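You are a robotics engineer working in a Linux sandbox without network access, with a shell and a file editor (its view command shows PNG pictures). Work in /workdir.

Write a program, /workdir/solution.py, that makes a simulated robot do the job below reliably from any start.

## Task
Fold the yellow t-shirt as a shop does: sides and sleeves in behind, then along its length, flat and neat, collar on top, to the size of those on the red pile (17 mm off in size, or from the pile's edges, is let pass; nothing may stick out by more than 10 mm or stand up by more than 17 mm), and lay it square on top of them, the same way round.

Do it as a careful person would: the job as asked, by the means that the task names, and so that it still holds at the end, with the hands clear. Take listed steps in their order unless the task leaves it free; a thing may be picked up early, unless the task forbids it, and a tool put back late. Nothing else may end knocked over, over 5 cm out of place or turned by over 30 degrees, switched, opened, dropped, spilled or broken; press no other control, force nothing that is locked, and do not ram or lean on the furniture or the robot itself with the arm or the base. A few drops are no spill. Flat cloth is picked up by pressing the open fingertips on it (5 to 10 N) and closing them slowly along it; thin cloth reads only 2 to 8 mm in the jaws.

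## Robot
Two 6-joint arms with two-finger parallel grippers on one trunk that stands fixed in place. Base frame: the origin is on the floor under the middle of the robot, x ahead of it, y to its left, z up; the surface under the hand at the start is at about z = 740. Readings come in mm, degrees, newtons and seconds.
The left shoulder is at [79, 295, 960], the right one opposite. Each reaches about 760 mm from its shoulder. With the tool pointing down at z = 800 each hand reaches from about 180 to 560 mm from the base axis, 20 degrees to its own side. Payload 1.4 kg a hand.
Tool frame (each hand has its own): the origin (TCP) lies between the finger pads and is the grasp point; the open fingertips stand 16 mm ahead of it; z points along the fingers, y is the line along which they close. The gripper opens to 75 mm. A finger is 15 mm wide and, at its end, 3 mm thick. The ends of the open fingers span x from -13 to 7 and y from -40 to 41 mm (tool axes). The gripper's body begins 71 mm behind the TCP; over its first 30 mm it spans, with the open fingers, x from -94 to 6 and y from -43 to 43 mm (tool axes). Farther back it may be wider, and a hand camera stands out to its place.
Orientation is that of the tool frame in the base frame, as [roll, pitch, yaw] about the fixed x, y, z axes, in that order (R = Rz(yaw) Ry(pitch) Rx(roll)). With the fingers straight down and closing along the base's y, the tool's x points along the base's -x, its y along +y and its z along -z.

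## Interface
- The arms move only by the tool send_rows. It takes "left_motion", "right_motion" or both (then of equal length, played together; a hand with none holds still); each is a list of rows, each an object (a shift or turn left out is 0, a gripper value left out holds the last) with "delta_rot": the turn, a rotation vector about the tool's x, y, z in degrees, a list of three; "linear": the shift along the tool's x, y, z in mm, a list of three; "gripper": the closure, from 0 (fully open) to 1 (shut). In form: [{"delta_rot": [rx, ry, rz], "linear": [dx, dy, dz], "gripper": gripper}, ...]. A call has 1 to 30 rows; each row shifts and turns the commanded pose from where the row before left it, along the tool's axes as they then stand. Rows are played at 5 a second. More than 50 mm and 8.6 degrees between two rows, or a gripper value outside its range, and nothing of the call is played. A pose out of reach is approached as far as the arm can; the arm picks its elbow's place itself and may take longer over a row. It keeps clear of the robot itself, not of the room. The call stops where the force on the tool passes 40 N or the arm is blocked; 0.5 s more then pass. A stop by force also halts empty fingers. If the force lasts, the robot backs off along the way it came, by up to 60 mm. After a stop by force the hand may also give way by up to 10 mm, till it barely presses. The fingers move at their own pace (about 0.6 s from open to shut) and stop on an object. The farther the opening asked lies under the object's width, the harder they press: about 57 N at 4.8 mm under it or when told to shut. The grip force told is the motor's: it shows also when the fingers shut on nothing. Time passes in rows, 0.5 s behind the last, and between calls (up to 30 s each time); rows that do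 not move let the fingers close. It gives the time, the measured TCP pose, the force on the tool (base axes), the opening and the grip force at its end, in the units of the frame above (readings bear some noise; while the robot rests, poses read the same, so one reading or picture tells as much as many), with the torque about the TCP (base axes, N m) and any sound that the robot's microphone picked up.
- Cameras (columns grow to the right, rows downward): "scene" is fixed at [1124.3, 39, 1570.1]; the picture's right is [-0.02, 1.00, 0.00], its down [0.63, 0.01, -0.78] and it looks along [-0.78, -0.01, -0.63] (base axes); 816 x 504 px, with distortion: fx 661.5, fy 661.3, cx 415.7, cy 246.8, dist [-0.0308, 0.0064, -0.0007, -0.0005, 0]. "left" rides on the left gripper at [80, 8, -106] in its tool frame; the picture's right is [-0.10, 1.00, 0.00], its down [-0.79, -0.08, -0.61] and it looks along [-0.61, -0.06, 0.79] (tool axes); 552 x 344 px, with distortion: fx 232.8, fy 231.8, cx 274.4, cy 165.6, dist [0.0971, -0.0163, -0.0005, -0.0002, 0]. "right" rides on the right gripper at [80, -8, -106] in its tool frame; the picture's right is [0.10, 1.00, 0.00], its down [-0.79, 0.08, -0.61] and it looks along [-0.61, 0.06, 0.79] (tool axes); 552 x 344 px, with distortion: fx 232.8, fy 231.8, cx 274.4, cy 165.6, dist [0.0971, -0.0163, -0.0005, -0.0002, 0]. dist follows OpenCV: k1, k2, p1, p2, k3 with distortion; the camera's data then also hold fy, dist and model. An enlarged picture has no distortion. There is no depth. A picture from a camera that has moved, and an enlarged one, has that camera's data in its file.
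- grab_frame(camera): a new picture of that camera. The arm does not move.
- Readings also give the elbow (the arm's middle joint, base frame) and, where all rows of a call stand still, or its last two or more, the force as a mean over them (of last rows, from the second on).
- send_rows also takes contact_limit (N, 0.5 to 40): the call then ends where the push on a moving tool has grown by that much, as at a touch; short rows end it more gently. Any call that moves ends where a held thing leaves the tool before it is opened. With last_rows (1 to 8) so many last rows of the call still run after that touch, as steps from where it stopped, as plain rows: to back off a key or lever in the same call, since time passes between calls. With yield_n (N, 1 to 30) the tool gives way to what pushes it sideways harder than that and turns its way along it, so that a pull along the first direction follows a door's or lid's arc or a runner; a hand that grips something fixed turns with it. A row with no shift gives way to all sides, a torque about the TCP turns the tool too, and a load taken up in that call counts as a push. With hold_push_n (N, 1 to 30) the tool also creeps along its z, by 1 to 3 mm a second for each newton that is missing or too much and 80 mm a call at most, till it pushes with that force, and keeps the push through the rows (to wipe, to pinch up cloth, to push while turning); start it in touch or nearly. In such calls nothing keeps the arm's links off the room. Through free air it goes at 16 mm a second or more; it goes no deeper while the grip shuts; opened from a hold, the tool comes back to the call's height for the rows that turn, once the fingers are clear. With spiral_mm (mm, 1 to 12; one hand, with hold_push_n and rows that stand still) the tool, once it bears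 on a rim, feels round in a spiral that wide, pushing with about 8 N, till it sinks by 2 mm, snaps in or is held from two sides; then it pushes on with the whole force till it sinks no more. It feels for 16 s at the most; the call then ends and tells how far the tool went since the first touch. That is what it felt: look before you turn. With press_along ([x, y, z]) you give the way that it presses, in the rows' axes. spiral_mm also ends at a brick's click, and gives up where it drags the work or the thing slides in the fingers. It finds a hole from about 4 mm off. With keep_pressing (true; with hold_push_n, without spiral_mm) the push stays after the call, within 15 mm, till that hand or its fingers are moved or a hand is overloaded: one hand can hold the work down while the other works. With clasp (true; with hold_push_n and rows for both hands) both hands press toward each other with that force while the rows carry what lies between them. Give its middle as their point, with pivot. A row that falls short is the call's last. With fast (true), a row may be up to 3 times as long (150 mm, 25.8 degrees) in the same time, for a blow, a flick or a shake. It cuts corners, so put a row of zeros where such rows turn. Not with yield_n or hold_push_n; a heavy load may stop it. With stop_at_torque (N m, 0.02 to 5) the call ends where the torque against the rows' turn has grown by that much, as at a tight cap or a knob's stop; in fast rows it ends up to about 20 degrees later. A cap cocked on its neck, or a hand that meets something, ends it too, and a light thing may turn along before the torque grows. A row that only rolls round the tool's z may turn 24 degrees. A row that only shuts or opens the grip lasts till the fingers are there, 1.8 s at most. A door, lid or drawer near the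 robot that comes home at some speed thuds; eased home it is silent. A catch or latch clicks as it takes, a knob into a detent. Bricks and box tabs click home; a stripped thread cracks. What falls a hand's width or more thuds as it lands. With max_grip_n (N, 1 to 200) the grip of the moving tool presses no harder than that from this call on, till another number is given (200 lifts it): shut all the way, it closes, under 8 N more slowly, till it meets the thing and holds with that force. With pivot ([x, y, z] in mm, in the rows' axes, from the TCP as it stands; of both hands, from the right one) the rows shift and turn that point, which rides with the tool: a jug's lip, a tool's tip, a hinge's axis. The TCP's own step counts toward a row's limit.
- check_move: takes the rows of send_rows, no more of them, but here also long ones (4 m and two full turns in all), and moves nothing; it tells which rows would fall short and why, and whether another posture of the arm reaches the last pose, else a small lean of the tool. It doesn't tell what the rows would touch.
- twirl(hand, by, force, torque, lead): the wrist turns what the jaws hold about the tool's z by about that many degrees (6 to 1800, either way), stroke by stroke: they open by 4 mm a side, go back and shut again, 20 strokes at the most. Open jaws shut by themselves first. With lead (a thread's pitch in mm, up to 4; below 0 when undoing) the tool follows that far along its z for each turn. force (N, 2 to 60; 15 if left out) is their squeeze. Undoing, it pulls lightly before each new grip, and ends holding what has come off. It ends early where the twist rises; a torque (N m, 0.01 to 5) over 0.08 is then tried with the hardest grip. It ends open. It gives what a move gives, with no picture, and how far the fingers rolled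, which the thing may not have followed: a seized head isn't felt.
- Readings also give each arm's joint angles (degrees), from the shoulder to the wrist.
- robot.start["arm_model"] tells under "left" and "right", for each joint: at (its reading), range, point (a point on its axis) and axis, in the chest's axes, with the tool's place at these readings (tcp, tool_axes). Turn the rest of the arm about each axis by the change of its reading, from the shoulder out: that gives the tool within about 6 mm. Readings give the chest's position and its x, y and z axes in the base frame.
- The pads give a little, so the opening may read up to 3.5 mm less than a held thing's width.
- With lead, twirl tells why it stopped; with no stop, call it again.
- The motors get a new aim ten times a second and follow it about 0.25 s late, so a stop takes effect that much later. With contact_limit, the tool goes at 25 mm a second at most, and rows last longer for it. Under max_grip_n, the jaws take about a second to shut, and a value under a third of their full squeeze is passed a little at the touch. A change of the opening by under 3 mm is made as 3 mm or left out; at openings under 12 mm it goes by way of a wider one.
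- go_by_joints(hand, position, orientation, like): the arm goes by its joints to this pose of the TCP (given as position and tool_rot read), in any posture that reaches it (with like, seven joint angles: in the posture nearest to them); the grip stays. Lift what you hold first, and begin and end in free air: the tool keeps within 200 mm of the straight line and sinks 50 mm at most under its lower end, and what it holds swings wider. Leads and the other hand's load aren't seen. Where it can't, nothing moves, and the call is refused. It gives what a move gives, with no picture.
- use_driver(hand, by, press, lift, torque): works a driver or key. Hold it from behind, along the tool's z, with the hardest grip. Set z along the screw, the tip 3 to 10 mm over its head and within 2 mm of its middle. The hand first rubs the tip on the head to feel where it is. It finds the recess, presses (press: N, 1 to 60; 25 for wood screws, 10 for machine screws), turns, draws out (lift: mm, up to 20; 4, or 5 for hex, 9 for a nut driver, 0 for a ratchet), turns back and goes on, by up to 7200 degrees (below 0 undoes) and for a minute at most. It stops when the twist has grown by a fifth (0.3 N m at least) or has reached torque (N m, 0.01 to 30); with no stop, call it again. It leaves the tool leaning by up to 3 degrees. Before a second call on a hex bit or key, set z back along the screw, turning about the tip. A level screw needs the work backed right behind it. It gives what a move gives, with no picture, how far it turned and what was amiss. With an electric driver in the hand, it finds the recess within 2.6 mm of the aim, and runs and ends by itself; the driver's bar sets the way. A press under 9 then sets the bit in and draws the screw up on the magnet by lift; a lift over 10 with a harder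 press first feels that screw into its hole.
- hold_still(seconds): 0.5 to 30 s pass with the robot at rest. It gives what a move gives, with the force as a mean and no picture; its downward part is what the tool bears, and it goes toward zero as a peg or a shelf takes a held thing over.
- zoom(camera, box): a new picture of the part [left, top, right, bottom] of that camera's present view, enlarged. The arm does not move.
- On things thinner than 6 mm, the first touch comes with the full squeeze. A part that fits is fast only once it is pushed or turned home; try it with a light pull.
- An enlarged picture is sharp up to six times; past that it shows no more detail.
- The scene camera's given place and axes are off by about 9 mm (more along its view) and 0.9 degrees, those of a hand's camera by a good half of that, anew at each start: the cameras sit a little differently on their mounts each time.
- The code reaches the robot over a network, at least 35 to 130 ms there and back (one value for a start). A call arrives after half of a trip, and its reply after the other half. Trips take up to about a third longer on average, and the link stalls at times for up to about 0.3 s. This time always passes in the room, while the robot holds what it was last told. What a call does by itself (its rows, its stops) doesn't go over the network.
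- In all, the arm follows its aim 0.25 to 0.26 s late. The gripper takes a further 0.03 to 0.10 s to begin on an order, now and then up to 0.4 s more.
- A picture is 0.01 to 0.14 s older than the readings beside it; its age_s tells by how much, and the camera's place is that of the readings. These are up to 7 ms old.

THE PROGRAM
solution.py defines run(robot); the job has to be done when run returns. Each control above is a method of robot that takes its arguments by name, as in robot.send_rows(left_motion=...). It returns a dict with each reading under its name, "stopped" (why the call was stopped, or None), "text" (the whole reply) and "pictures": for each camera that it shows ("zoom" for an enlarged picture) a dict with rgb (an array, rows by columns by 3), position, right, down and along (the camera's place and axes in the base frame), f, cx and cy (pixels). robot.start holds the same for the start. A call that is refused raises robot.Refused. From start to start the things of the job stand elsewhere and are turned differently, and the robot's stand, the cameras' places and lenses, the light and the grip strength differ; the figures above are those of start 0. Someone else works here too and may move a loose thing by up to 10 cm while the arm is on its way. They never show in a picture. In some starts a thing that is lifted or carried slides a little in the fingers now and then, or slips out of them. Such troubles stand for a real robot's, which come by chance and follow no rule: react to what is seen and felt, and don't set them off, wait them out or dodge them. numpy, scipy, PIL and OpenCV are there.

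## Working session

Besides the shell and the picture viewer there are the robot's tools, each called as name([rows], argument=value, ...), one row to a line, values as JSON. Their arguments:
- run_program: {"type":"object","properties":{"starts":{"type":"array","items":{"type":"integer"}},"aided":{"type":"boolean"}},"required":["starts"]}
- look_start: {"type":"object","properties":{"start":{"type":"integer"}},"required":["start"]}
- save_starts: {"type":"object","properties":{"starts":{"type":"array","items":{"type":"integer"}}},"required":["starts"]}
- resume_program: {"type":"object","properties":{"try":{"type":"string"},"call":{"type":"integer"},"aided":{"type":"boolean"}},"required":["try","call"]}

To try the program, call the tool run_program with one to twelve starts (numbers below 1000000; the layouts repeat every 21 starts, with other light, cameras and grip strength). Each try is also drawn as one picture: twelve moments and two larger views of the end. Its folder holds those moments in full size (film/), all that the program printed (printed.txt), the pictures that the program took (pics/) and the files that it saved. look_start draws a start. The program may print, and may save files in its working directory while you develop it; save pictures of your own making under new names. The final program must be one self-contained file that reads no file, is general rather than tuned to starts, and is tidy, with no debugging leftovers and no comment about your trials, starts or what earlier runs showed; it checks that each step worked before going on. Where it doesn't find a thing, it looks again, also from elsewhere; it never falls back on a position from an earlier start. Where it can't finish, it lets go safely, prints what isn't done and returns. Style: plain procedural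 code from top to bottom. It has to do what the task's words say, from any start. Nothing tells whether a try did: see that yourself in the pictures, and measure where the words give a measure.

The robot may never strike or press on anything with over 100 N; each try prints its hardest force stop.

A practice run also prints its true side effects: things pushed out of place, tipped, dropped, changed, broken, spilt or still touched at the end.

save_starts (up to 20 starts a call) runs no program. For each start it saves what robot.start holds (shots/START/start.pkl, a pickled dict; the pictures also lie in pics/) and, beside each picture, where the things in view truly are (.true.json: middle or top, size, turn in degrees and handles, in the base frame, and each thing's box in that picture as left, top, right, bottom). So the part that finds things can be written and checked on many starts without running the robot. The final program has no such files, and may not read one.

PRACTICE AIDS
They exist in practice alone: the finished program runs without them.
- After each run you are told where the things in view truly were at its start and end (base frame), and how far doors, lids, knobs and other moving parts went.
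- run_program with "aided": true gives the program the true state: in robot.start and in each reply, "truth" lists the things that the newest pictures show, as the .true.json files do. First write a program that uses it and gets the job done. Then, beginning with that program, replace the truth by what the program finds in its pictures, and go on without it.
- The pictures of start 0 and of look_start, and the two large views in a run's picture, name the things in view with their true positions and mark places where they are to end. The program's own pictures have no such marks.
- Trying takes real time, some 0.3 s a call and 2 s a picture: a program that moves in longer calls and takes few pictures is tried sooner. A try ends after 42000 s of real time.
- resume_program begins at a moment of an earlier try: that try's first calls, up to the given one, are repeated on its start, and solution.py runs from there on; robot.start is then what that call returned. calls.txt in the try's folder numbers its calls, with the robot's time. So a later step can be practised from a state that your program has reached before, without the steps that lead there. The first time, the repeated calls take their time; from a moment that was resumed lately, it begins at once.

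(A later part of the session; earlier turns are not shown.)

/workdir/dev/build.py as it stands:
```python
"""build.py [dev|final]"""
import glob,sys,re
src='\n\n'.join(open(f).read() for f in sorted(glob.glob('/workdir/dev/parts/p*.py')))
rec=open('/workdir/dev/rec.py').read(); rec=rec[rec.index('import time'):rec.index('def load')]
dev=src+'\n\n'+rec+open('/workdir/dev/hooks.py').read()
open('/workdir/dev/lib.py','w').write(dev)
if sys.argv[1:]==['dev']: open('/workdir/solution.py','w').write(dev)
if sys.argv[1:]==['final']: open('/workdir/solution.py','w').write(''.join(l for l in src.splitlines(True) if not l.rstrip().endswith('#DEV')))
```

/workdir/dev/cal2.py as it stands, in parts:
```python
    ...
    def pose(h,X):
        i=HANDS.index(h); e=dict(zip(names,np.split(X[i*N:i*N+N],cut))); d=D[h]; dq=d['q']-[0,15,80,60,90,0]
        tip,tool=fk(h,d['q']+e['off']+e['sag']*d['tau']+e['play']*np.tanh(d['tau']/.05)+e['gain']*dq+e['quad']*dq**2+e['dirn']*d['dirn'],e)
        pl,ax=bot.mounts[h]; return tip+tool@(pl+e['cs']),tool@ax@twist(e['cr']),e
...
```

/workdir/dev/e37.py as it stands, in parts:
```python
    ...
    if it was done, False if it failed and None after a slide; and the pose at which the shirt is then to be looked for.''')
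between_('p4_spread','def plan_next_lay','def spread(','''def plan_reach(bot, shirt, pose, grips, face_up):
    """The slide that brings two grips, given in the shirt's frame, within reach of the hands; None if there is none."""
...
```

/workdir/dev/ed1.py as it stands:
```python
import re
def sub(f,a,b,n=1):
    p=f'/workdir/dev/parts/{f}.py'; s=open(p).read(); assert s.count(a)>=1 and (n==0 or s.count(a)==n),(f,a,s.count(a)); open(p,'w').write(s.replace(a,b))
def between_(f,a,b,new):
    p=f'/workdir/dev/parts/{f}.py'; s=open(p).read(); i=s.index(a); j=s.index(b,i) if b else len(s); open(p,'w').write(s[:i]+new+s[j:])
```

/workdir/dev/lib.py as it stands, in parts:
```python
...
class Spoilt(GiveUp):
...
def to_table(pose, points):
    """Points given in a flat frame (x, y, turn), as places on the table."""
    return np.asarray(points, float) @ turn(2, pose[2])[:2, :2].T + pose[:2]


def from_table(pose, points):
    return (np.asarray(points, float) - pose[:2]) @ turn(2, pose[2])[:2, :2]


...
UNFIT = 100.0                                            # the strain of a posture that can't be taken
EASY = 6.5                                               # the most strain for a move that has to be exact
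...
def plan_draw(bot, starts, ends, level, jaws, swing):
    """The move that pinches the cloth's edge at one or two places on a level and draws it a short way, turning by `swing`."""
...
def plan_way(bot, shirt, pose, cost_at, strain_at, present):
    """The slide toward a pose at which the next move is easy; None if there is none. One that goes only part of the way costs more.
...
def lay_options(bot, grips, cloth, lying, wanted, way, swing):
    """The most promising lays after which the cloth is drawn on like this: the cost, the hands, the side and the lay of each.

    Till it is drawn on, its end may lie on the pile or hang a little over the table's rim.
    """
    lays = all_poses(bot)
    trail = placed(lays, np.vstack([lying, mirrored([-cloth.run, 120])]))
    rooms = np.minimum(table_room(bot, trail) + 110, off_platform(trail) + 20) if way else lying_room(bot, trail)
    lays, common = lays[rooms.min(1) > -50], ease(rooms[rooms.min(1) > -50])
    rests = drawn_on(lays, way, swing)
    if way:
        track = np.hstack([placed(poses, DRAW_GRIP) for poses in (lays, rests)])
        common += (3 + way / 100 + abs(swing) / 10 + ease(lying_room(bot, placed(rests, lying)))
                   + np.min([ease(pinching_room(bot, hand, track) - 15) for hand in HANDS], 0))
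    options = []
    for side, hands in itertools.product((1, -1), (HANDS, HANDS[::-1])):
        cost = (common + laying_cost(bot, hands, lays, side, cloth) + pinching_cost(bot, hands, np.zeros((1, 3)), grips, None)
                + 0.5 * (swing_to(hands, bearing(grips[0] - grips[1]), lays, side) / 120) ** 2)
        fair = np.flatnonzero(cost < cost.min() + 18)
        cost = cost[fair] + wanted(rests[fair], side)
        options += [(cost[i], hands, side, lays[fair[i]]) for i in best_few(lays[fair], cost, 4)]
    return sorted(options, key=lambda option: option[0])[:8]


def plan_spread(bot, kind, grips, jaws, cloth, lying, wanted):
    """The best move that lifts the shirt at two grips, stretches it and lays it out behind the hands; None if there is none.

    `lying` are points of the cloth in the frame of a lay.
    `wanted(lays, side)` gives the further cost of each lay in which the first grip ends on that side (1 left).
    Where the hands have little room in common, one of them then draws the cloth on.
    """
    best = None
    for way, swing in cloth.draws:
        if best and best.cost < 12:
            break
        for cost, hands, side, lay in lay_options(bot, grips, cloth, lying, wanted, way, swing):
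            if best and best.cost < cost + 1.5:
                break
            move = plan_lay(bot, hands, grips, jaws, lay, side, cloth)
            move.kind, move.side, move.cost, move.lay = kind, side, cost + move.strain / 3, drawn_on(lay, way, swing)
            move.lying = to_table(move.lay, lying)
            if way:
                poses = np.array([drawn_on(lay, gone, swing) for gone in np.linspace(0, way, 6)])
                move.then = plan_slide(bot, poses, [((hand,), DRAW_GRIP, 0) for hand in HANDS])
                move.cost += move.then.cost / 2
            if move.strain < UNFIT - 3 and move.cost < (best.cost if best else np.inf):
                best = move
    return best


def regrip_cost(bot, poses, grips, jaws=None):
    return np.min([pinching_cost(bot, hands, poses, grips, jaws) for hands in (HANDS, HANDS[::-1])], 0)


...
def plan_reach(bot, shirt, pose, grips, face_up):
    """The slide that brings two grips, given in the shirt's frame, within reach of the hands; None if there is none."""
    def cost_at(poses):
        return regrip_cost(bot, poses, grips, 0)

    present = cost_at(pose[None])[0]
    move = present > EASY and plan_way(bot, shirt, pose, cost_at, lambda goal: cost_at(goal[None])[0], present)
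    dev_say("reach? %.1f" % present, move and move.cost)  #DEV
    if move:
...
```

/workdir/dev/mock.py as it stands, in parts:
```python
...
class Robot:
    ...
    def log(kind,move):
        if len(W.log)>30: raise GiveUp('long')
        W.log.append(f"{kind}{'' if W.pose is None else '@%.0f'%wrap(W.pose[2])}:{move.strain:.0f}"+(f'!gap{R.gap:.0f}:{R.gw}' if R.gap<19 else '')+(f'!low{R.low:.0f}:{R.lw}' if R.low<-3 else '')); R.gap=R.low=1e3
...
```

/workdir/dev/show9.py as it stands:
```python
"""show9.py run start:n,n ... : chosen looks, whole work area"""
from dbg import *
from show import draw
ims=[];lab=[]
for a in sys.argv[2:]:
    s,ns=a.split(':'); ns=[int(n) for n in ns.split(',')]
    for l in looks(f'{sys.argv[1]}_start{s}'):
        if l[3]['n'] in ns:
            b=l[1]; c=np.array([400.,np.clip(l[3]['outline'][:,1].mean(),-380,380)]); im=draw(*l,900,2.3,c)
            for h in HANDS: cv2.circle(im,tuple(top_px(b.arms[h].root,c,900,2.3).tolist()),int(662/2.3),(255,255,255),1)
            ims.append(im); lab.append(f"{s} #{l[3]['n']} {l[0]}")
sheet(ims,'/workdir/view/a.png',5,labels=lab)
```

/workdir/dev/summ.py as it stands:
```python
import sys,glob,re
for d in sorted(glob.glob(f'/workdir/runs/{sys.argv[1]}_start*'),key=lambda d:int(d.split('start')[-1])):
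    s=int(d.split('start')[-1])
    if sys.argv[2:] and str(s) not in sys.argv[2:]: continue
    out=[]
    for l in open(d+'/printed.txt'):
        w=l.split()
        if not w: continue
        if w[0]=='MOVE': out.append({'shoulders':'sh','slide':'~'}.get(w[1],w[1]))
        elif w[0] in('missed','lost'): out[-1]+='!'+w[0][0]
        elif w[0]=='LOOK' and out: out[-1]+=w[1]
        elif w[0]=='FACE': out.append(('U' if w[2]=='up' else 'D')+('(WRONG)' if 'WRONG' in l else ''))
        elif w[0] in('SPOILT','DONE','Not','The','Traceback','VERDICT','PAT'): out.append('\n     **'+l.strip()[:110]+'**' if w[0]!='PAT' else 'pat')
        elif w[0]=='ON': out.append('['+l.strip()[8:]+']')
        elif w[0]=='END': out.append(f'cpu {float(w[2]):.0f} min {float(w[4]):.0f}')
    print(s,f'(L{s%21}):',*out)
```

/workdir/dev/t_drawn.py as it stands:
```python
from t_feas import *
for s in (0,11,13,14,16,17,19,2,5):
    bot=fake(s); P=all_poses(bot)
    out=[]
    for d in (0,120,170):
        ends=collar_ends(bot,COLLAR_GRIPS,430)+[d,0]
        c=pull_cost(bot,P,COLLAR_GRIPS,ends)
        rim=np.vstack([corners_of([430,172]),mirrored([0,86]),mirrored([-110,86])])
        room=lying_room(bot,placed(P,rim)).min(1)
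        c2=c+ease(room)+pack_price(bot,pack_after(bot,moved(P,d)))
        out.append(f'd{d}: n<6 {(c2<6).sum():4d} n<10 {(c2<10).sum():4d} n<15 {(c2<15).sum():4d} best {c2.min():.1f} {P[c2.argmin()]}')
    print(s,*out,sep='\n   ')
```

```bash
cd /workdir/dev; python3 summ.py 031 53 59 61 76 46 | cut -c1-420; python3 summ.py 030 35 55 | cut -c1-520;  python3 summ.py 029 32 34 38 40 | cut -c1-420
```

```text
46 (L4): line#59 ends#71 D sh#86 hem#98 D tug#112 D side#131 side#147 ~#158 side#174 side#193 length#215 ~#226 tow#238 [[17.9 -8.9] turn -7.2 size [228.1 212.2] off 32.0] nudge#251 [[ 8.5 -8.5] turn -3.1 size [235.  212.6] off 15.0] nudge#263 [[10.8 -6.5] turn -4.3 size [233.6 211.5] off 19.1] nudge#275 [[ 9.5 -4.6] turn -4.0 size [236.1 214.3] off 17.4] nudge#287 
     **SPOILT the shirt is not folded to the pile's size**#297 line#309 ends#324 D sh#342 D sh#357 D tug#372 D tug#387 D sh#402 
     **Not done: dev time limit** cpu 140 min 142
53 (L11): line#62 ends#77 U sh#92 D side#117 side#134 side#150 ~#161 ~#172 ~#183 length#202 ~#213 tow#226 [[  2.9 -11.2] turn -1.9 size [227.3 218.8] off 15.1] nudge#238 [[-12.3  -4.3] turn 3.0 size [227.7 213.3] off 18.0] pat pat pat pat pat pat#251 [[-10.1  -5.2] turn 4.6 size [228.3 212.9] off 19.1] pat pat#258 [[-10.3  -4.7] turn 4.7 size [227.2 213.2] off 19.3] nudge#270 [[-10.6  -1.6] turn 3.0 size [227.5 211.7
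     **VERDICT size [16.8 23.5] corners [-28.   35.8 -39.1 -16.5   7.  -35.   18.1  17.4] out 18.3 red 0** 
     **SPOILT it is not of the pile's size it is not square on the pile cloth sticks out cloth stands up**#293 line#305 line#317 ends#329 hem#341 hem#359 U sh#377 D hem#391 D sh#409 D tug#423 
     **Not done: dev time limit** cpu 238 min 143
59 (L17): line#65 ends#80 hem ~#102 U sh ~#121 D hem ~#143 U sh ~#165 D tug#183 D ~#197 ~#211 side#234 ~#245 side#268 length#287 ~#298 tow#310 [[  2.3 -17.9] turn -5.0 size [212.7 190.7] off 27.6] nudge#322 [[ 1.8 -9. ] turn 1.0 size [220.2 198.5] off 10.9] nudge#334 [[ 3. -8.] turn 2.6 size [221.  202.3] off 13.1] nudge#346 [[ 3.2 -4.2] turn 0.5 size [217.3 206.7] off 5.1] pat pat pat pat pat pat pat pat#374 [[ 3.3 
     **Not done: dev time limit** cpu 237 min 140
61 (L19): line#62 ends#74 hem#86 D sh#100 D ~#117 
     **SPOILT the shirt no longer lies flat**#127 D tug#142 D side#164 
     **SPOILT a side is not folded in straight**#174 D sh#193 D sh#211 D sh#229 D line#244 ends#256 hem#271 U sh#286 hem#298 D tug#313 D tug#328 D side#354 
     **SPOILT a side is not folded in straight**#364 line#376 
     **Not done: dev time limit** cpu 229 min 122
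76 (L13): line#65 ends#77 line#89 ends#101 U cuffs#116 hem#128 U sh#142 hem#154 D tug!l#169 D side#195 side#212 side#228 ~#239 ~#250 length!l#266 
     **SPOILT the sides are not folded in to the pile's width**#273 line#285 line#303 ends#315 line#327 
     **Not done: dev time limit** cpu 206 min 122
35 (L14): line#56 ends#71 hem#83 D sh#97 
     **Not done: the shirt is not spread out: no hand can lift it** cpu 28 min 36
55 (L13): line#68 ends#83 line#95 line#110 ends#122 U sh#137 D side#159 ~#173 
     **SPOILT a side is not folded in straight**#180 line#195 ends#213 U sh#228 D hem#243 D tug#258 D tug#273 D side#295 ~#306 side#326 ~#337 ~#348 ~#359 length#397 ~#408 tow#426 
     **SPOILT the shirt is not folded to the pile's size**#439 line#451 ends#466 cuffs#478 U(WRONG) hem#493 U sh#511 D hem#526 D side#549 ~#560 
     **SPOILT the shirt no longer lies flat**#567 line#579 ends#591 U sh#609 hem#621 D side#643 ~#654 side#673 ~#684 ~#695 length#724 
     **SPOILT the shirt is not folded to the pile's size**#731 line#746 ends#761 cuffs#773 hem#785 U sh#800 hem#812 
     **Not done: dev time limit** cpu 251 min 218
32 (L11): line#59 ends#71 U line#86 line#101 ends#113 D sh#127 D side#150 ~#164 side#184 ~#198 length#217 ~#228 tow#240 [[-12.  -2.] turn 9.6 size [226.7 197.7] off 30.2] nudge#252 [[-5.4  5.5] turn 6.1 size [229.4 193.6] off 18.3] nudge#264 [[-4.7  9.4] turn 3.2 size [224.5 195. ] off 15.7] pat pat pat#271 [[-6.5  8.9] turn 3.5 size [226.2 193.8] off 15.9] pat pat pat#278 [[-6.1  9. ] turn 3.2 size [227.6 194. ] off
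     **VERDICT size [3.  3.8] corners [-10.2  17.2 -12.9   4.3  -1.9   0.9   0.7  13.7] out 5.0 red 0** 
     **SPOILT it is not square on the pile cloth stands up**#288 line#300 line#312 ends#330 U sh#345 U sh#360 D sh#375 D side#394 ~#405 side#424 ~#435 ~#449 length#468 ~#479 tow#492 [[-4.6 -1.4] turn 8.5 size [229.  207.4] off 21.3] nudge#504 [[-13.3  10.6] turn 5.2 size [228.7 215.5] off 23.7] U(WRONG) 
     **VERDICT size [ 9.  26.3] corners [-19.2  33.7 -27.2  12.8  -7.5 -12.5   0.5   8.4] out 3.8 red 0** 
     **SPOILT it is not of the pile's size it is not square on the pile the collar is not on top**#514 line#526 line#541 ends#553 
     **Not done: dev time limit** cpu 134 min 200
34 (L13): line#59 line#71 line#83 ends#95 line#107 ends#119 D sh#137 D sh#155 D tug#170 D side#195 ~#206 
     **SPOILT the shirt no longer lies flat**#213 D sh#227 D sh#241 D sh#255 D line#270 ends#282 line#294 ends#309 line#324 ends#336 D sh#351 D sh#366 D sh#387 D tug#401 D side#429 ~#440 
     **SPOILT the shirt no longer lies flat**#447 D(WRONG) sh#461 D(WRONG) sh#475 line#487 ends#499 U line#514 
     **Not done: dev time limit** cpu 128 min 204
38 (L17): line#65 ends#83 line#95 ends#107 U sh#128 D line#142 ends#154 line#166 ends#178 hem#190 D sh#204 hem#216 line#231 ends#243 line#258 line#276 ends#288 D sh#306 hem#321 D sh#336 line#351 line#366 ends#378 line#390 ends#402 line#417 ends#429 hem#444 D sh#459 
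     **Not done: dev time limit** cpu 124 min 205
40 (L19): line#56 line#68 line#83 ends#98 line#110 ends#122 line#134 ends#149 hem#161 D ~#177 side#200 ~#214 
     **SPOILT the shirt no longer lies flat**#221 line#233 ends#245 line#260 ends#272 line#287 ends#305 U sh#322 U sh#337 D sh#354 D tug#369 D side#393 ~#407 side#427 ~#438 length!m#449 length#468 ~#479 tow#491 
     **SPOILT the shirt is not folded to the pile's size**#498 line#510 ends#522 line#534 ends#546 
     **Not done: dev time limit** cpu 129 min 202
```

```bash
cd /workdir/dev; ./py show9.py 031 61:86,100,117,127,142,164,174,193,211,229,286,298,313,328,354 59:102,121,143,165,183
```

```text
(no output)
```

View /workdir/view/a.png

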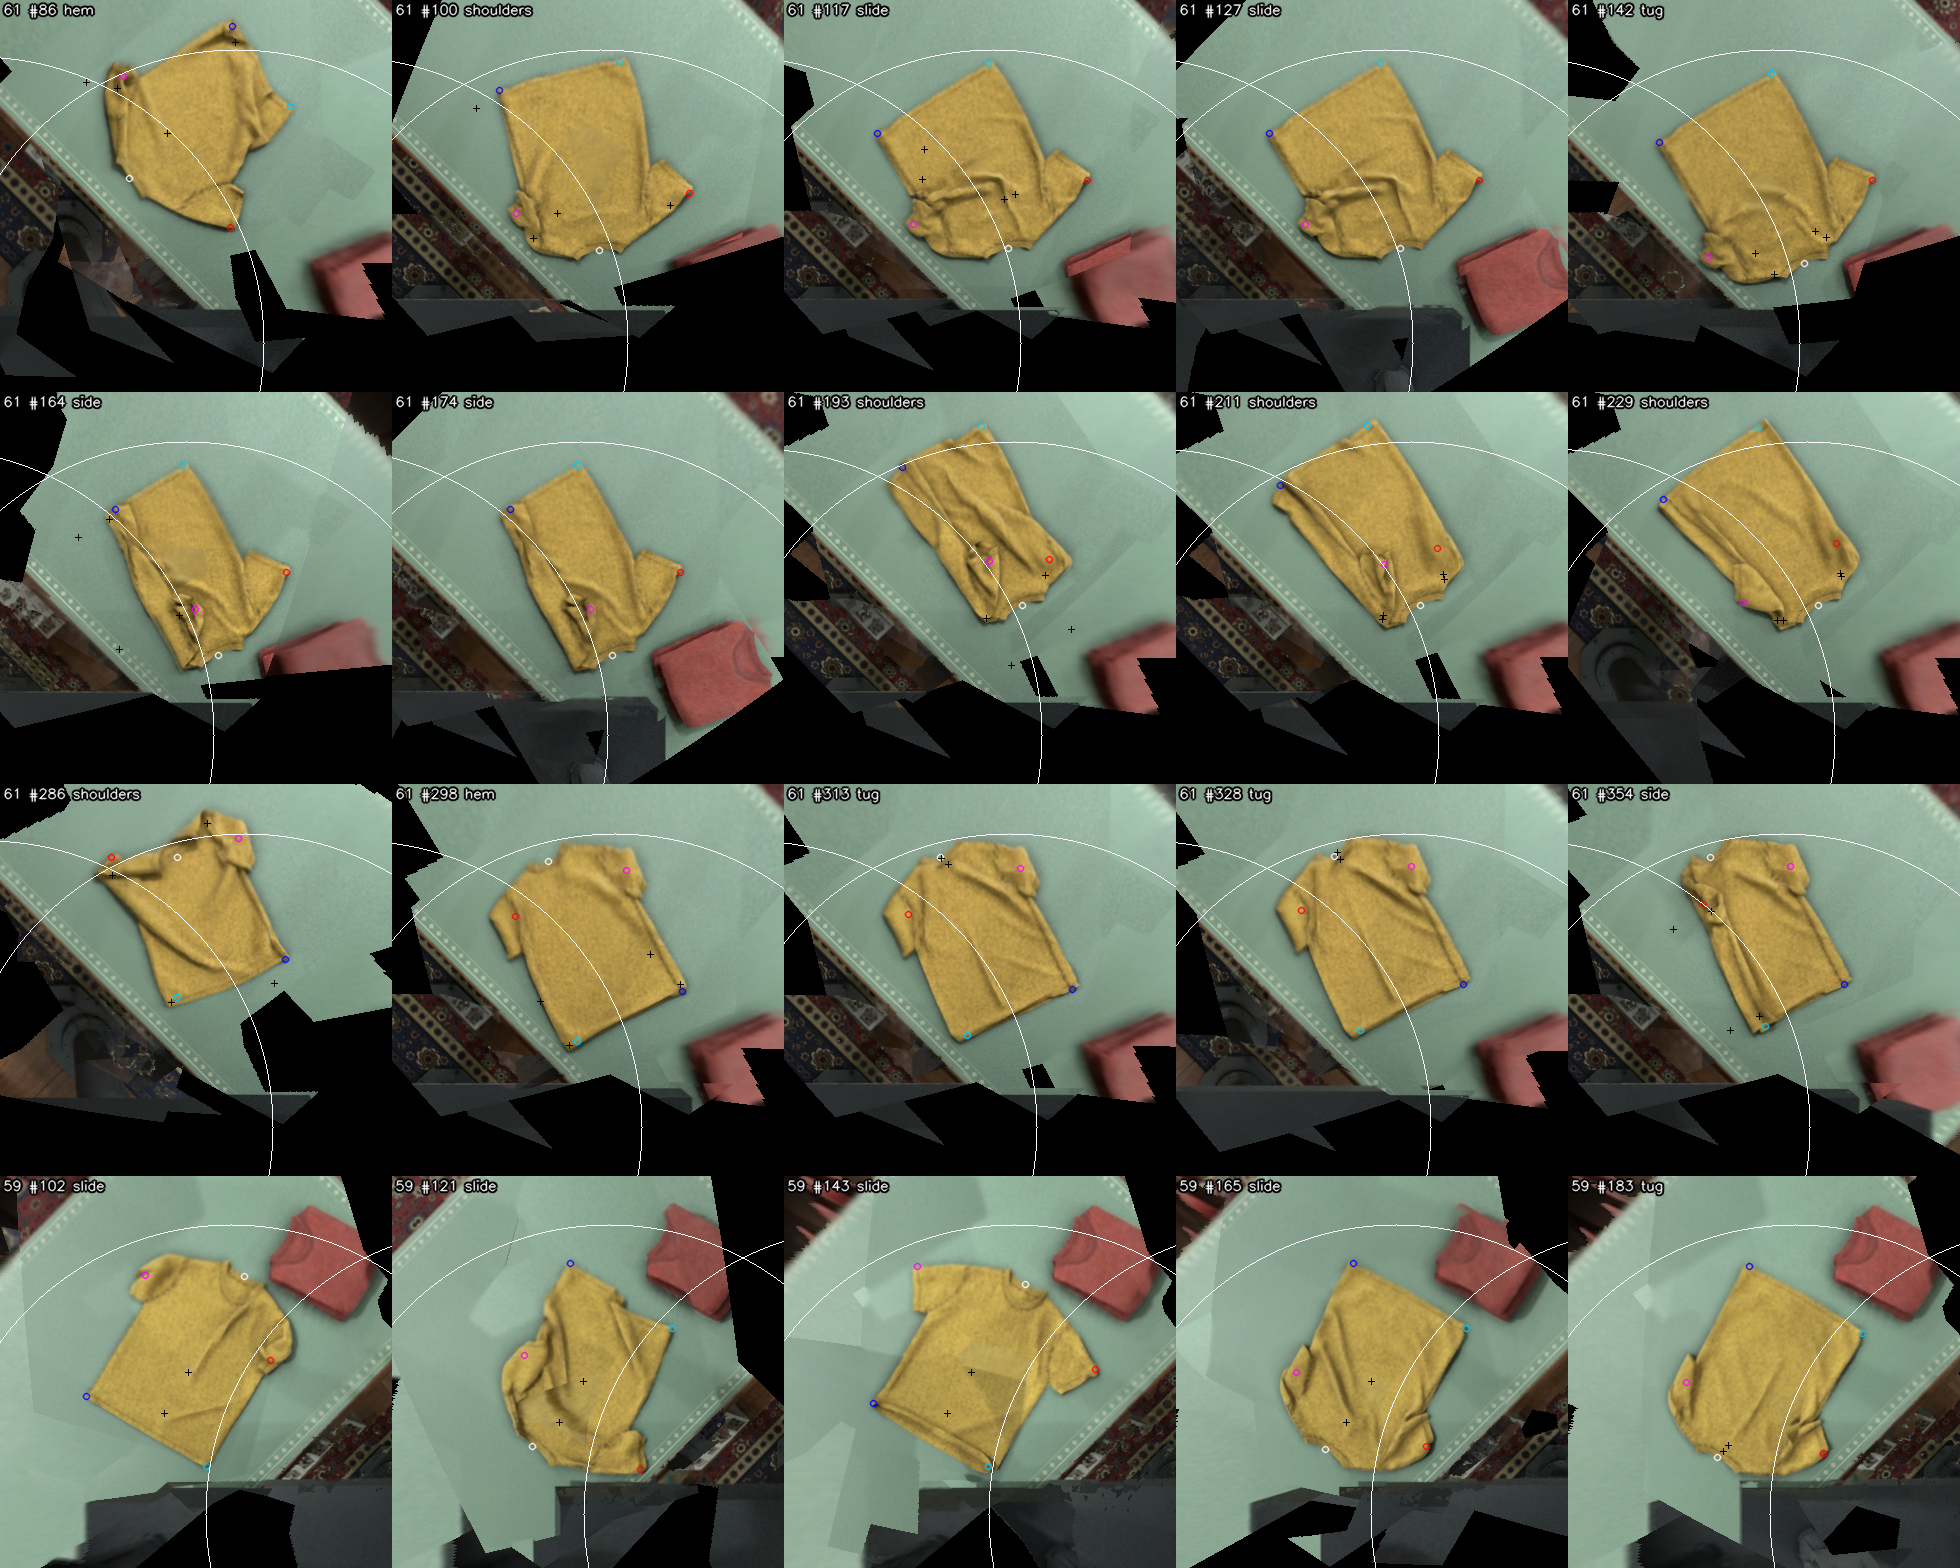

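```bash
cd /workdir/dev; cat > e38.py <<'EOF'
from ed1 import *
sub('p4_spread','''    best = None
    for way, swing in cloth.draws:
''','''    if pinching_strain(bot, grips, jaws[0]) > UNFIT - 3:
        return None
    best = None
    for way, swing in cloth.draws:
''')
sub('p4_spread','def plan_spread(','''def pinching_strain(bot, grips, jaws):
    return plan_draw(bot, grips, grips, bot.table_z, jaws, 0).strain


def plan_spread(''')
sub('p4_spread','''    def cost_at(poses):
        return regrip_cost(bot, poses, grips, 0)

    present = cost_at(pose[None])[0]
    move = present > EASY and plan_way(bot, shirt, pose, cost_at, lambda goal: cost_at(goal[None])[0], present)
''','''    def strain_at(goal):
        return pinching_strain(bot, to_table(goal, grips), goal[2]) / 2

    present = strain_at(pose)
    move = present > EASY and plan_way(bot, shirt, pose, lambda poses: regrip_cost(bot, poses, grips, 0), strain_at, present)
''')
sub('p4_spread','(3 + way / 100 + abs(swing) / 10 +','(4 + way / 60 + abs(swing) / 6 +')
EOF
python3 e38.py; python3 build.py; cat mock.py
```

```text
"""Kinematic mock: the cloth does what is meant."""
import sys,io,contextlib,os; os.environ['OPENBLAS_NUM_THREADS']='1'
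import lib
from lib import *
from t_feas import fake,blob,lay as LAY
S=pickle.load(open('/workdir/dev/setA.pkl','rb'))
diag=shape_of(np.unpackbits(S[45]['patch']).reshape(MAP_SHAPE)>0).outline
a,b=diag[diag[:,1].argmax()],diag[diag[:,1].argmin()]
DIAG=from_table(np.r_[(a+b)/2,bearing(a-b)+90],diag)   # cuff at +y
class Robot:
    Refused=RuntimeError; truth=[]; n=0
    def __init__(s):
        s.pose={h:tip_pose(AS_TOLD[h],PARKED) for h in HANDS}; s.pose={h:(t+T@TIP_TO_TCP,T) for h,(t,T) in s.pose.items()}; s.w=dict.fromkeys(HANDS,75.); s.gap=1e3; s.low=1e3; s.rows=0; s.calls=0
    def note(s,*a,**k): pass
    def reply(s):
        d=dict(stopped=None,text='',time_s=s.rows*0.2+s.calls*0.6)
        for h,(p,T) in s.pose.items(): d[h+'_position']=p; d[h+'_tool_rot']=Rotation.from_matrix(T).as_euler('xyz',degrees=True); d[h+'_gripper_width']=s.w[h]
        return d
    def send_rows(s,fast=False,**k):
        s.calls+=1
        for i in range(len(next(iter(k.values())))):
            for key,rows in k.items():
                h=key[:-7]; p,T=s.pose[h]; r=rows[i]; s.pose[h]=p+T@r['linear'],T@twist(r['delta_rot'])
                assert length(np.array(r['linear']))<=(150 if fast else 50) and length(np.array(r['delta_rot']))<=(25.8 if fast else 8.6)
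                if 'gripper' in r: s.w[h]=max(3,75*(1-r['gripper']))
            B=[arm_balls(AS_TOLD[h],read_joints(s.reply(),h)) for h in HANDS]; g=room_between(*B); l=min(room_around(x,740) for x in B); s.rows+=1
            who='<'.join(f.name for f in traceback.extract_stack()[-4:-2][::-1])+f'[{i}]'
            if l<-12 and 'let_go' in who: print('LOW',l,i,[(read_joints(s.reply(),h),tip_pose(AS_TOLD[h],read_joints(s.reply(),h))[0]) for h in HANDS])
            if g<s.gap: s.gap,s.gw=g,who
            if l<s.low and 'pinch' not in who: s.low,s.lw=l,who+('P' if min(room_around(x,0) for x in B)<=l else 'T')
        return s.reply()
def one(start,face):
    bot=fake(start); bot.robot=R=Robot(); bot.reply=R.reply(); bot.aim={h:PARKED.copy() for h in HANDS}; bot.aim_lost=set(); lib.DEV.peeks=False
    lib.onto_line=lambda bot,marks,*a:{h:np.zeros(3) for h in marks}
    W=SimpleNamespace(poly=np.array(LAY[start]['yellow'][:2])+110*heading(np.arange(0,360,40.)),face=face,pose=None,log=[],pat=0,tug=TUG,fold=set())
    LO={h:lookouts(h) for h in HANDS}; rng=np.random.default_rng(start)
    def find_shirt(bot,near=None,height=3):
        travel(bot,{h:LO[h][rng.integers(2000)] for h in HANDS},75); return blob(W.poly)
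    lib.find_shirt=find_shirt; lib.survey=lambda b:0; lib.find_pile=lambda b:0; lib.shows_front=lambda b,s,p,l,f=0:W.face; lib.whole_thickness=lambda b,seen,c,l:seen; lib.heights_of=lambda b,p,q:np.array([[*to_table(q,[100,20]),45.]]*30 if not W.pat else np.zeros((0,3))); lib.faults_of=lambda *a:[]; lib.dev_heights=lambda *a:0
    def log(kind,move):
        if len(W.log)>30: raise GiveUp('long')
        W.log.append(f"{kind}{'' if W.pose is None else '@%.0f'%wrap(W.pose[2])}:{move.strain:.0f}"+(f'!gap{R.gap:.0f}:{R.gw}' if R.gap<19 else '')+(f'!low{R.low:.0f}:{R.lw}' if R.low<-3 else '')); R.gap=R.low=1e3
    def carry(bot,move):
        W.cur=None; CARRY(bot,move); tips=[tip_pose(bot.arms[h],p[[0,-3]])[0][:,:2] for h,p in move.paths.items()]; k=move.kind
        if k=='line': W.poly=to_table(move.lay,[[15,0],[-200,70],[-480,0],[-200,-70]]); W.pose=None
        if k in('ends','shoulders'): side=np.sign(from_table(move.lay,tips[0][1])[1])
        if k=='ends': W.poly=to_table(move.lay,DIAG*[1,side])
        if k=='shoulders': W.pose=moved(move.lay,50+rng.normal()*5,rng.normal()*5,rng.normal()*2); W.own=SHIRT_CORNERS.copy(); W.face=W.face==(side>0)
        if k=='shoulders' and W.tug and not W.face: W.own[:,0]-=30*(W.own[:,0]>-80); W.tug-=1
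        if k=='tug': W.own=SHIRT_CORNERS.copy()
        if k=='side':
            g=from_table(W.pose,tips[0][0]); sd=np.sign(g[1]); parts=[0,1] if len(tips)==2 else [int(g[0]<-300)]; W.fold|={(sd,p) for p in parts}; k+='%+d'%sd+('' if len(parts)==2 else 'sh'[parts[0]])
            def half(sd):
                f=[(sd,p) in W.fold for p in (0,1)]; H=HALF_SHIRT
                return np.vstack([H[:3],[[-18,90]]]+([[[-173,90]]] if f[0] else [H[3:8]])+([[[-430,90]]] if f[1] else [H[8:9]])+[H[9:]])*[1,sd]
            W.own=np.vstack([half(1),half(-1)[::-1]])
        if k=='hem': 
            side=np.sign(from_table(move.lay,tips[0][1])[1]); W.pose=moved(move.lay,-417,rng.normal()*5,180+rng.normal()*2); W.own=SHIRT_CORNERS.copy(); W.face=W.face!=(move.side>0)
        if len(tips)==1 and k in('length','tug'): log('1:',move)
        if k=='length': W.pose=pack_after(bot,moved(W.pose,-215)); W.own=corners_of(bot.pile.size)
        if k=='tow': k+='(%.0f,%.0f,%.0f)'%(*from_table(bot.pile.pose,W.pose[:2]),wrap(W.pose[2]-bot.pile.pose[2])); W.pose=moved(bot.pile.pose,*rng.normal(size=3)*[9,9,4])
        if k=='nudge': W.pose=bot.pile.pose
        if W.pose is not None: W.poly=to_table(W.pose,W.own)
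        log(k,move); return True
    def sl(bot,move):
        SLIDE(bot,move)
        if W.cur is None or getattr(move,'draw',0): return log('DRAW',move)
        W.pose=np.r_[move.goal[:2]+(W.pose[:2]-W.cur[:2])@turn(2,move.goal[2]-W.cur[2])[:2,:2].T,move.goal[2]+W.pose[2]-W.cur[2]]; W.poly=to_table(W.pose,W.own); log('SLIDE',move)
    def mw(bot,shirt,pose,*a): W.cur=pose; return MW(bot,shirt,pose,*a)
    lib.carry_out=carry; lib.slide=sl; lib.plan_way=mw
    def pat_(bot,*a):
        PAT(bot,*a); W.pat+=1; log('pat',SimpleNamespace(strain=0))
    lib.pat=pat_
    def spoilt(bot,r):
        if r: raise GiveUp('spoilt '+str(r))
    lib.dev_spoilt=spoilt; t=time.process_time()
    try: lib.do_job(bot)
    except GiveUp as e: W.log.append('FAIL '+str(e))
    except Exception: W.log.append('ERR '+traceback.format_exc())
    return f"{start} {'up' if face else 'dn'} {time.process_time()-t:.0f}s T{R.reply()['time_s']:.0f} "+' '.join(W.log)
CARRY,SLIDE,MW,PAT=lib.carry_out,lib.slide,lib.plan_way,lib.pat; TUG=int(os.environ.get('TUG',0))
def quiet(a):
    with contextlib.redirect_stdout(io.StringIO()) as f: r=one(*a)
    open(f'/tmp/mock_{a[0]}_{a[1]}.txt','w').write(f.getvalue()); return r
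if __name__=='__main__':
    from multiprocessing import Pool
    jobs=[(int(a.rstrip('ud')),f) for a in sys.argv[1:] for f in {'u':[True],'d':[False]}.get(a[-1],[True,False])]
    with Pool(2) as p:
        for r in p.imap(quiet,jobs): print(r,flush=True)
```

```bash
cd /workdir/dev; sed -i "s/lib.faults_of=lambda \*a:\[\]/lib.faults_of=lambda *a:{'ok':-9}/; s/def spoilt(bot,r):/def spoilt(bot,r,n):/; s/if r: raise GiveUp('spoilt '+str(r))/if max(r.values())>0: raise GiveUp('spoilt '+str(r))/; s/if W.cur is None or getattr(move,'draw',0): return log('DRAW',move)/if W.cur is None or getattr(move,'draw',0): log('DRAW',move); return True/; s/W.poly=to_table(W.pose,W.own); log('SLIDE',move)/W.poly=to_table(W.pose,W.own); log('SLIDE',move); return True/" mock.py
python3 - <<'EOF'
p='/workdir/dev/mock.py'; s=open(p).read()
s=s.replace("        W.pose=np.r_[move.goal[:2]+(W.pose[:2]-W.cur[:2])","        if W.pose is None: W.poly=to_table(move.goal,from_table(W.cur,W.poly)); log('REACH',move); return True\n        W.pose=np.r_[move.goal[:2]+(W.pose[:2]-W.cur[:2])")
open(p,'w').write(s)
EOF
timeout 560 ./py mock.py 2d 5u 0d 11d 13d 19u 17d 16d 14d 3u
```

```text
2 dn 29s T145 line:0 ends:1 shoulders@158:2 side+1@158:4 SLIDE@103:1 side-1@103:1 SLIDE@163:1 length@-17:3 SLIDE@-2:1 tow(126,246,-0)@-2:0 pat@-2:0 pat@-2:0 pat@-2:0 pat@-2:0
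5 up 33s T161 line:0 ends:0 shoulders@160:4 side+1@160:4!gap18:let_go<carry_out[0] SLIDE@123:1 side-1@123:1 SLIDE@160:1 length@-20:2 SLIDE@10:0 tow(143,247,0)@3:0 nudge@10:0 pat@10:0 pat@10:0 pat@10:0 pat@10:0 pat@10:0
0 dn 22s T152 line:0 ends:1 shoulders@165:1 side+1@165:2!gap5:let_go<carry_out[3] side-1s@165:0 side-1h@165:1 length@-15:4 SLIDE@44:0 tow(149,251,-0)@39:1!low-17:let_go<carry_out[1]T nudge@44:1 pat@44:0 pat@44:0 pat@44:0 pat@44:0!low-26:pat<pat_[5]T
11 dn 22s T134 line:0 ends:1 shoulders@156:1 side+1@156:4!gap10:let_go<carry_out[3] side-1s@156:0 side-1h@156:1 length@-24:3 SLIDE@45:0 tow(0,255,0)@43:4!low-23:let_go<carry_out[1]T pat@43:0!low-35:pat<pat_[7]T pat@43:0 pat@43:0!low-46:pat<pat_[7]T pat@43:0
13 dn 54s T174 line:0 ends:1 shoulders@-168:3 SLIDE@-123:1 side-1@-123:1 SLIDE@-86:2!low-6:slide<sl[1]P side+1@-86:1 SLIDE@-138:1 SLIDE@-161:1 length@19:2 SLIDE@-56:0 tow(131,254,-0)@-63:1 nudge@-56:0 pat@-56:0 pat@-56:0 pat@-56:0 pat@-56:0
19 up 33s T164 line:0 ends:1 shoulders@20:2 side+1@20:2 SLIDE@-37:1 side-1@-37:4 SLIDE@-150:3 length@30:3 SLIDE@-67:0 tow(139,258,0)@-64:1 nudge@-67:0 pat@-67:0 pat@-67:0 pat@-67:0 pat@-67:0 pat@-67:0
17 dn 45s T178 line:0 ends:1 shoulders@165:5 side+1s@165:1 side+1h@165:0 side-1s@165:0 side-1h@165:1 SLIDE@180:0 length@-0:3 SLIDE@60:0 tow(141,250,-0)@65:1 nudge@60:0 pat@60:0 pat@60:0 pat@60:0!low-13:pat<pat_[5]T pat@60:0 pat@60:0
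16 dn 88s T178 line:0 ends:1 REACH:0 REACH:2 shoulders@168:2 shoulders@160:2 shoulders@163:2 SLIDE@147:0 hem@-17:2 SLIDE@-19:0 side-1s@-19:0 side-1h@-19:0 side+1s@-19:2 side+1h@-19:0 FAIL spoilt {"the shirt is not folded: the arms can't reach round it": inf}
14 dn 60s T111 line:1 ends:1 shoulders@-23:5!gap15:carry_out<carry[9] SLIDE@-25:0 side-1s@-25:0 side-1h@-25:1 SLIDE@-25:0 side+1s@-25:0 side+1h@-25:0 FAIL spoilt {"the shirt is not folded: the arms can't reach round it": inf}
3 up 38s T172 line:0 ends:1 shoulders@26:2 side+1@26:3 SLIDE@-34:3 side-1@-34:1 SLIDE@-117:2 SLIDE@-154:1 length@26:4 SLIDE@-41:0 tow(140,253,0)@-39:0 nudge@-41:0 pat@-41:0 pat@-41:0 pat@-41:0 pat@-41:0 pat@-41:0
```

```bash
cd /workdir/dev; grep -v "^   \|^  " /tmp/mock_16_False.txt | cut -c1-260 | tail -32; echo; grep -v "^   \|^  " /tmp/mock_14_False.txt | cut -c1-260 | tail -12; grep PAT /tmp/mock_11_False.txt /tmp/mock_0_False.txt; ./py t_drawn.py 2>&1 | head -30; cat t_feas.py | head -30
```

```text
neck? 0.70 [658.  337.2 -16.4]
hem? 0.99 [658.  338.2 343.7]
flat? [658.  338.2 -16.3] gaps body 1 yoke -99
flat? [658.8 337.7 -16.3] gaps body -0 yoke -0
sleeves [array([-122.5,  241.4]), array([-123.2, -244.6])] neck [-0.5 -0.7]
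try at [658.8 337.7 -16.3] handicap 0 strain 115.5 rough 44.8
make way [658.8 337.7 -16.3] -> [475.8 188.9 296.5] share 0.45 totals [12.  12.4 13.5  inf  inf]
try at [658.8 337.7 -16.3] handicap 6.0 strain 0.2 rough 13.3
make way [658.8 337.7 -16.3] -> [542.9 512.6 341.5] share 1 totals [ inf  inf  inf  9.8  9.9  inf 10.4]
MOVE slide strain 0.2 cost 5.3 [542.9 512.6 -18.5] left [363.4 538.8 744.6]->[255.4 724.8 744.9] jaws [148.7 146.5] lean [5.  7.5] 
flat? [543.  512.5 -18.5] gaps body 0 yoke -0
try at [543.  512.5 -18.5] handicap 0 strain 114.6 rough 90.9
make way [543.  512.5 -18.5] -> [580.1 601.4  49. ] share 1 totals [81.9  inf 98.9  inf 82.  98.6  inf]
try at [543.  512.5 -18.5] handicap 6.0 strain 0.2 rough 3.4
MOVE side strain 0.2 cost 0.0  left [364.  334.  741.2]->[437.2 552.4 762. ] jaws [71.5 65. ] lean [10. 15.] 
rest [[-167.1  -77.4]
 [-416.9 -137.6]] [[-167.1  -90.5]
 [-416.8  -66.1]]
MOVE side strain 0.3 cost 0.0  left [104. 514. 740.]->[126.7 581.8 762. ] jaws [-108.5 -103.3] lean [0. 0.] 
flat? [543.2 513.7 -18.4] gaps body 1 yoke 1
edge -1 at collar 92 hem 90 rough 0.5
try at [543.2 513.7 -18.4] handicap 0 strain 115.6 rough 190.4
make way [543.2 513.7 -18.4] -> [547.6 631.3  71.5] share 1 totals [  inf   inf   inf   inf   inf 138.5 161.7]
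try at [543.2 513.7 -18.4] handicap 6.0 strain 2.1 rough 11.1
MOVE side strain 2.1 cost 0.0  left [504.  760.  744.9]->[431.5 536.8 762. ] jaws [102.   93.4] lean [44. 15.] 
rest [[-176.4   76.6]
 [-417.3  135.5]] [[-176.4   80.8]
 [-416.7   52.1]]
MOVE side strain 0.2 cost 0.0  left [190.  774.  741.2]->[164.3 694.7 762. ] jaws [-108.  -104.8] lean [10.  0.] 
FOLDED [338.7 580.4 -18.7] [429.2 179.6] out 0.7 in -14.5 
try at [338.7 580.4 -18.7] handicap 0 strain 220.2 rough 124.1
make way [338.7 580.4 -18.7] -> [475.6 278.4 199. ] share 0.45 totals [ 88.5  82.2 104.3]

edge -1 at collar 91 hem 91 rough 0.6
try at [418.4 451.4 -24.9] handicap 0 strain 118.1 rough 145.5
make way [418.4 451.4 -24.9] -> [504.4 633.3  72.5] share 0.25 totals [25.8 24.1 27.6 22.6 21.8]
try at [418.4 451.4 -24.9] handicap 6.0 strain 0.4 rough 3.0
MOVE side strain 0.4 cost 0.0  left [410.  702.  742.4]->[312.5 485.2 762. ] jaws [75.8 80.9] lean [20.  0.] 
rest [[-170.3   75.8]
 [-416.4  135.6]] [[-170.3   81.8]
 [-415.3   50.3]]
MOVE side strain 0.2 cost 0.0  left [ 98.  750.  741.2]->[ 63.  672.2 762. ] jaws [-114.2 -120.5] lean [10.  0.] 
FOLDED [222.8 541.3 -25. ] [429.8 179.8] out 0.8 in -14.2 
try at [222.8 541.3 -25. ] handicap 0 strain 228.4 rough 106.6
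make way [222.8 541.3 -25. ] -> [456.2 297.3 215. ] share 0.45 totals [ inf  inf  inf 66.6]
/tmp/mock_11_False.txt:PAT [107.   16.8] right cost 12.0 lean 75
/tmp/mock_11_False.txt:PAT [ -0.1 -80.1] right cost 8.2 lean 62
/tmp/mock_11_False.txt:PAT [105.2  60.8] right cost 8.2 lean 75
/tmp/mock_11_False.txt:PAT [102.4 -67.1] right cost 113.3 lean 0
/tmp/mock_0_False.txt:PAT [100.3  20. ] right cost 2.2 lean 45
/tmp/mock_0_False.txt:PAT [-12.  -82.7] right cost 1.2 lean 36
/tmp/mock_0_False.txt:PAT [97.6 64. ] right cost 1.9 lean 45
/tmp/mock_0_False.txt:PAT [ 97.6 -64. ] right cost 5.2 lean 67
0
   d0: n<6 1106 n<10 1876 n<15 2855 best 2.2 [540. 120. 224.]
   d120: n<6 1759 n<10 2539 n<15 3430 best 2.3 [620. 180. 224.]
   d170: n<6 1343 n<10 1995 n<15 2920 best 2.9 [620. 200. 224.]
11
   d0: n<6  672 n<10 1260 n<15 2044 best 3.4 [480. 200. 225.]
   d120: n<6 1122 n<10 1773 n<15 2572 best 3.1 [540. 240. 225.]
   d170: n<6  734 n<10 1231 n<15 2018 best 3.5 [560.  280.  217.5]
13
   d0: n<6  649 n<10 1362 n<15 2215 best 4.4 [ 540. -200.  184.]
   d120: n<6 1177 n<10 2032 n<15 2951 best 3.9 [ 540.  -300.   146.5]
   d170: n<6  694 n<10 1414 n<15 2373 best 4.3 [ 640.  -220.   176.5]
14
   d0: n<6    0 n<10    5 n<15   43 best 7.8 [440.  320.  192.5]
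   d120: n<6   14 n<10   90 n<15  190 best 5.5 [520. 360. 200.]
   d170: n<6    0 n<10   15 n<15   73 best 7.0 [540. 360. 185.]
16
   d0: n<6   33 n<10  117 n<15  252 best 4.9 [440. 280. 214.]
   d120: n<6  161 n<10  331 n<15  539 best 3.8 [500. 340. 214.]
   d170: n<6   85 n<10  203 n<15  396 best 4.5 [560. 340. 199.]
17
   d0: n<6   43 n<10  144 n<15  331 best 5.1 [440. 260. 225.]
   d120: n<6  204 n<10  421 n<15  659 best 4.1 [480. 340. 225.]
   d170: n<6   62 n<10  189 n<15  440 best 4.9 [560.  320.  187.5]
19
   d0: n<6  581 n<10 1333 n<15 2176 best 4.6 [ 520.  -220.   180.5]
   d120: n<6 1138 n<10 2036 n<15 2894 best 4.1 [ 540. -300.  143.]
   d170: n<6  667 n<10 1428 n<15 2351 best 4.5 [ 640.  -220.   180.5]
2
   d0: n<6 1780 n<10 2510 n<15 3506 best 1.7 [620.   0. 178.]
from dbg import *
import pickle
lay=pickle.load(open('/workdir/dev/layouts.pkl','rb'))
def fake(s):
    t=lay[s]['red'][0] if lay[s]['red'] else dict(centre=[720,-101],yaw=-45)
    return SimpleNamespace(arms=AS_TOLD,table=lay[s]['table'],table_z=740.,fold_back=True,pile=SimpleNamespace(pose=np.r_[t['centre'][:2],t['yaw']+90.],size=np.array([224.5,186]),top=782.))
def blob(tips):
    p=np.zeros(MAP_SHAPE,'u1'); cv2.fillPoly(p,[np.round((np.array(tips)-MAP_ORIGIN)/CELL)[:,::-1].astype(np.int32)],1); return shape_of(p>0)
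def show(n,m): print(f' {n}:',None if m is None else f'{getattr(m,"lay","")} c{getattr(m,"cost",0):.1f} s{m.strain:.1f}',end=';')
if __name__=='__main__':
  for s in map(int,sys.argv[1:]):
    bot=fake(s); t=time.time(); print(s,end=' ')
    m=plan_draw_out(bot,(np.array(lay[s]['yellow'][:2],float),0.)); show('draw',m)
    if not m: print(); continue
    o=to_table(m.lay,[[15,0],[-200,90],[-480,0],[-200,-90]]); m=plan_by_ends(bot,blob(o),o[[0,2]]); show('ends',m)
    if not m: print(); continue
    o=to_table(m.lay,np.array([[0,255],[0,-255],[-300,-125]])*[1,m.side])
    for face in (True,False):
      for bot.fold_back in (True,False):
        h=plan_by_side(bot,blob(o),o[[2,1]],1,face); show(f'\n     side up={face} back={bot.fold_back}',h)
        if h and face==(h.side==1):
            pose=h.pose; print(' pose',pose,end='')
            for sg in ([h.side] if h.folds else [1,-1]):
                show('sl',plan_pull(bot,[(to_table(pose,CUFF_GRIP*[1,sg]),pose[2]+90)],[to_table(pose,[-143,-17*sg])]))
            show('len',plan_pull(bot,[(to_table(pose,[-416,0]),pose[2])],[to_table(pose,[-40,0])]))
            show('len2',plan_pull(bot,[(to_table(pose,[-416,y]),pose[2]) for y in(68,-68)],[to_table(pose,[-40,y]) for y in (68,-68)]))
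            show('carry',plan_onto_pile(bot,np.r_[to_table(pose,[-222,0]),pose[2]],True,np.r_[to_table(bot.pile.pose,[-110,0]),bot.pile.pose[2]]))
    print('  t',round(time.time()-t),flush=True)
```

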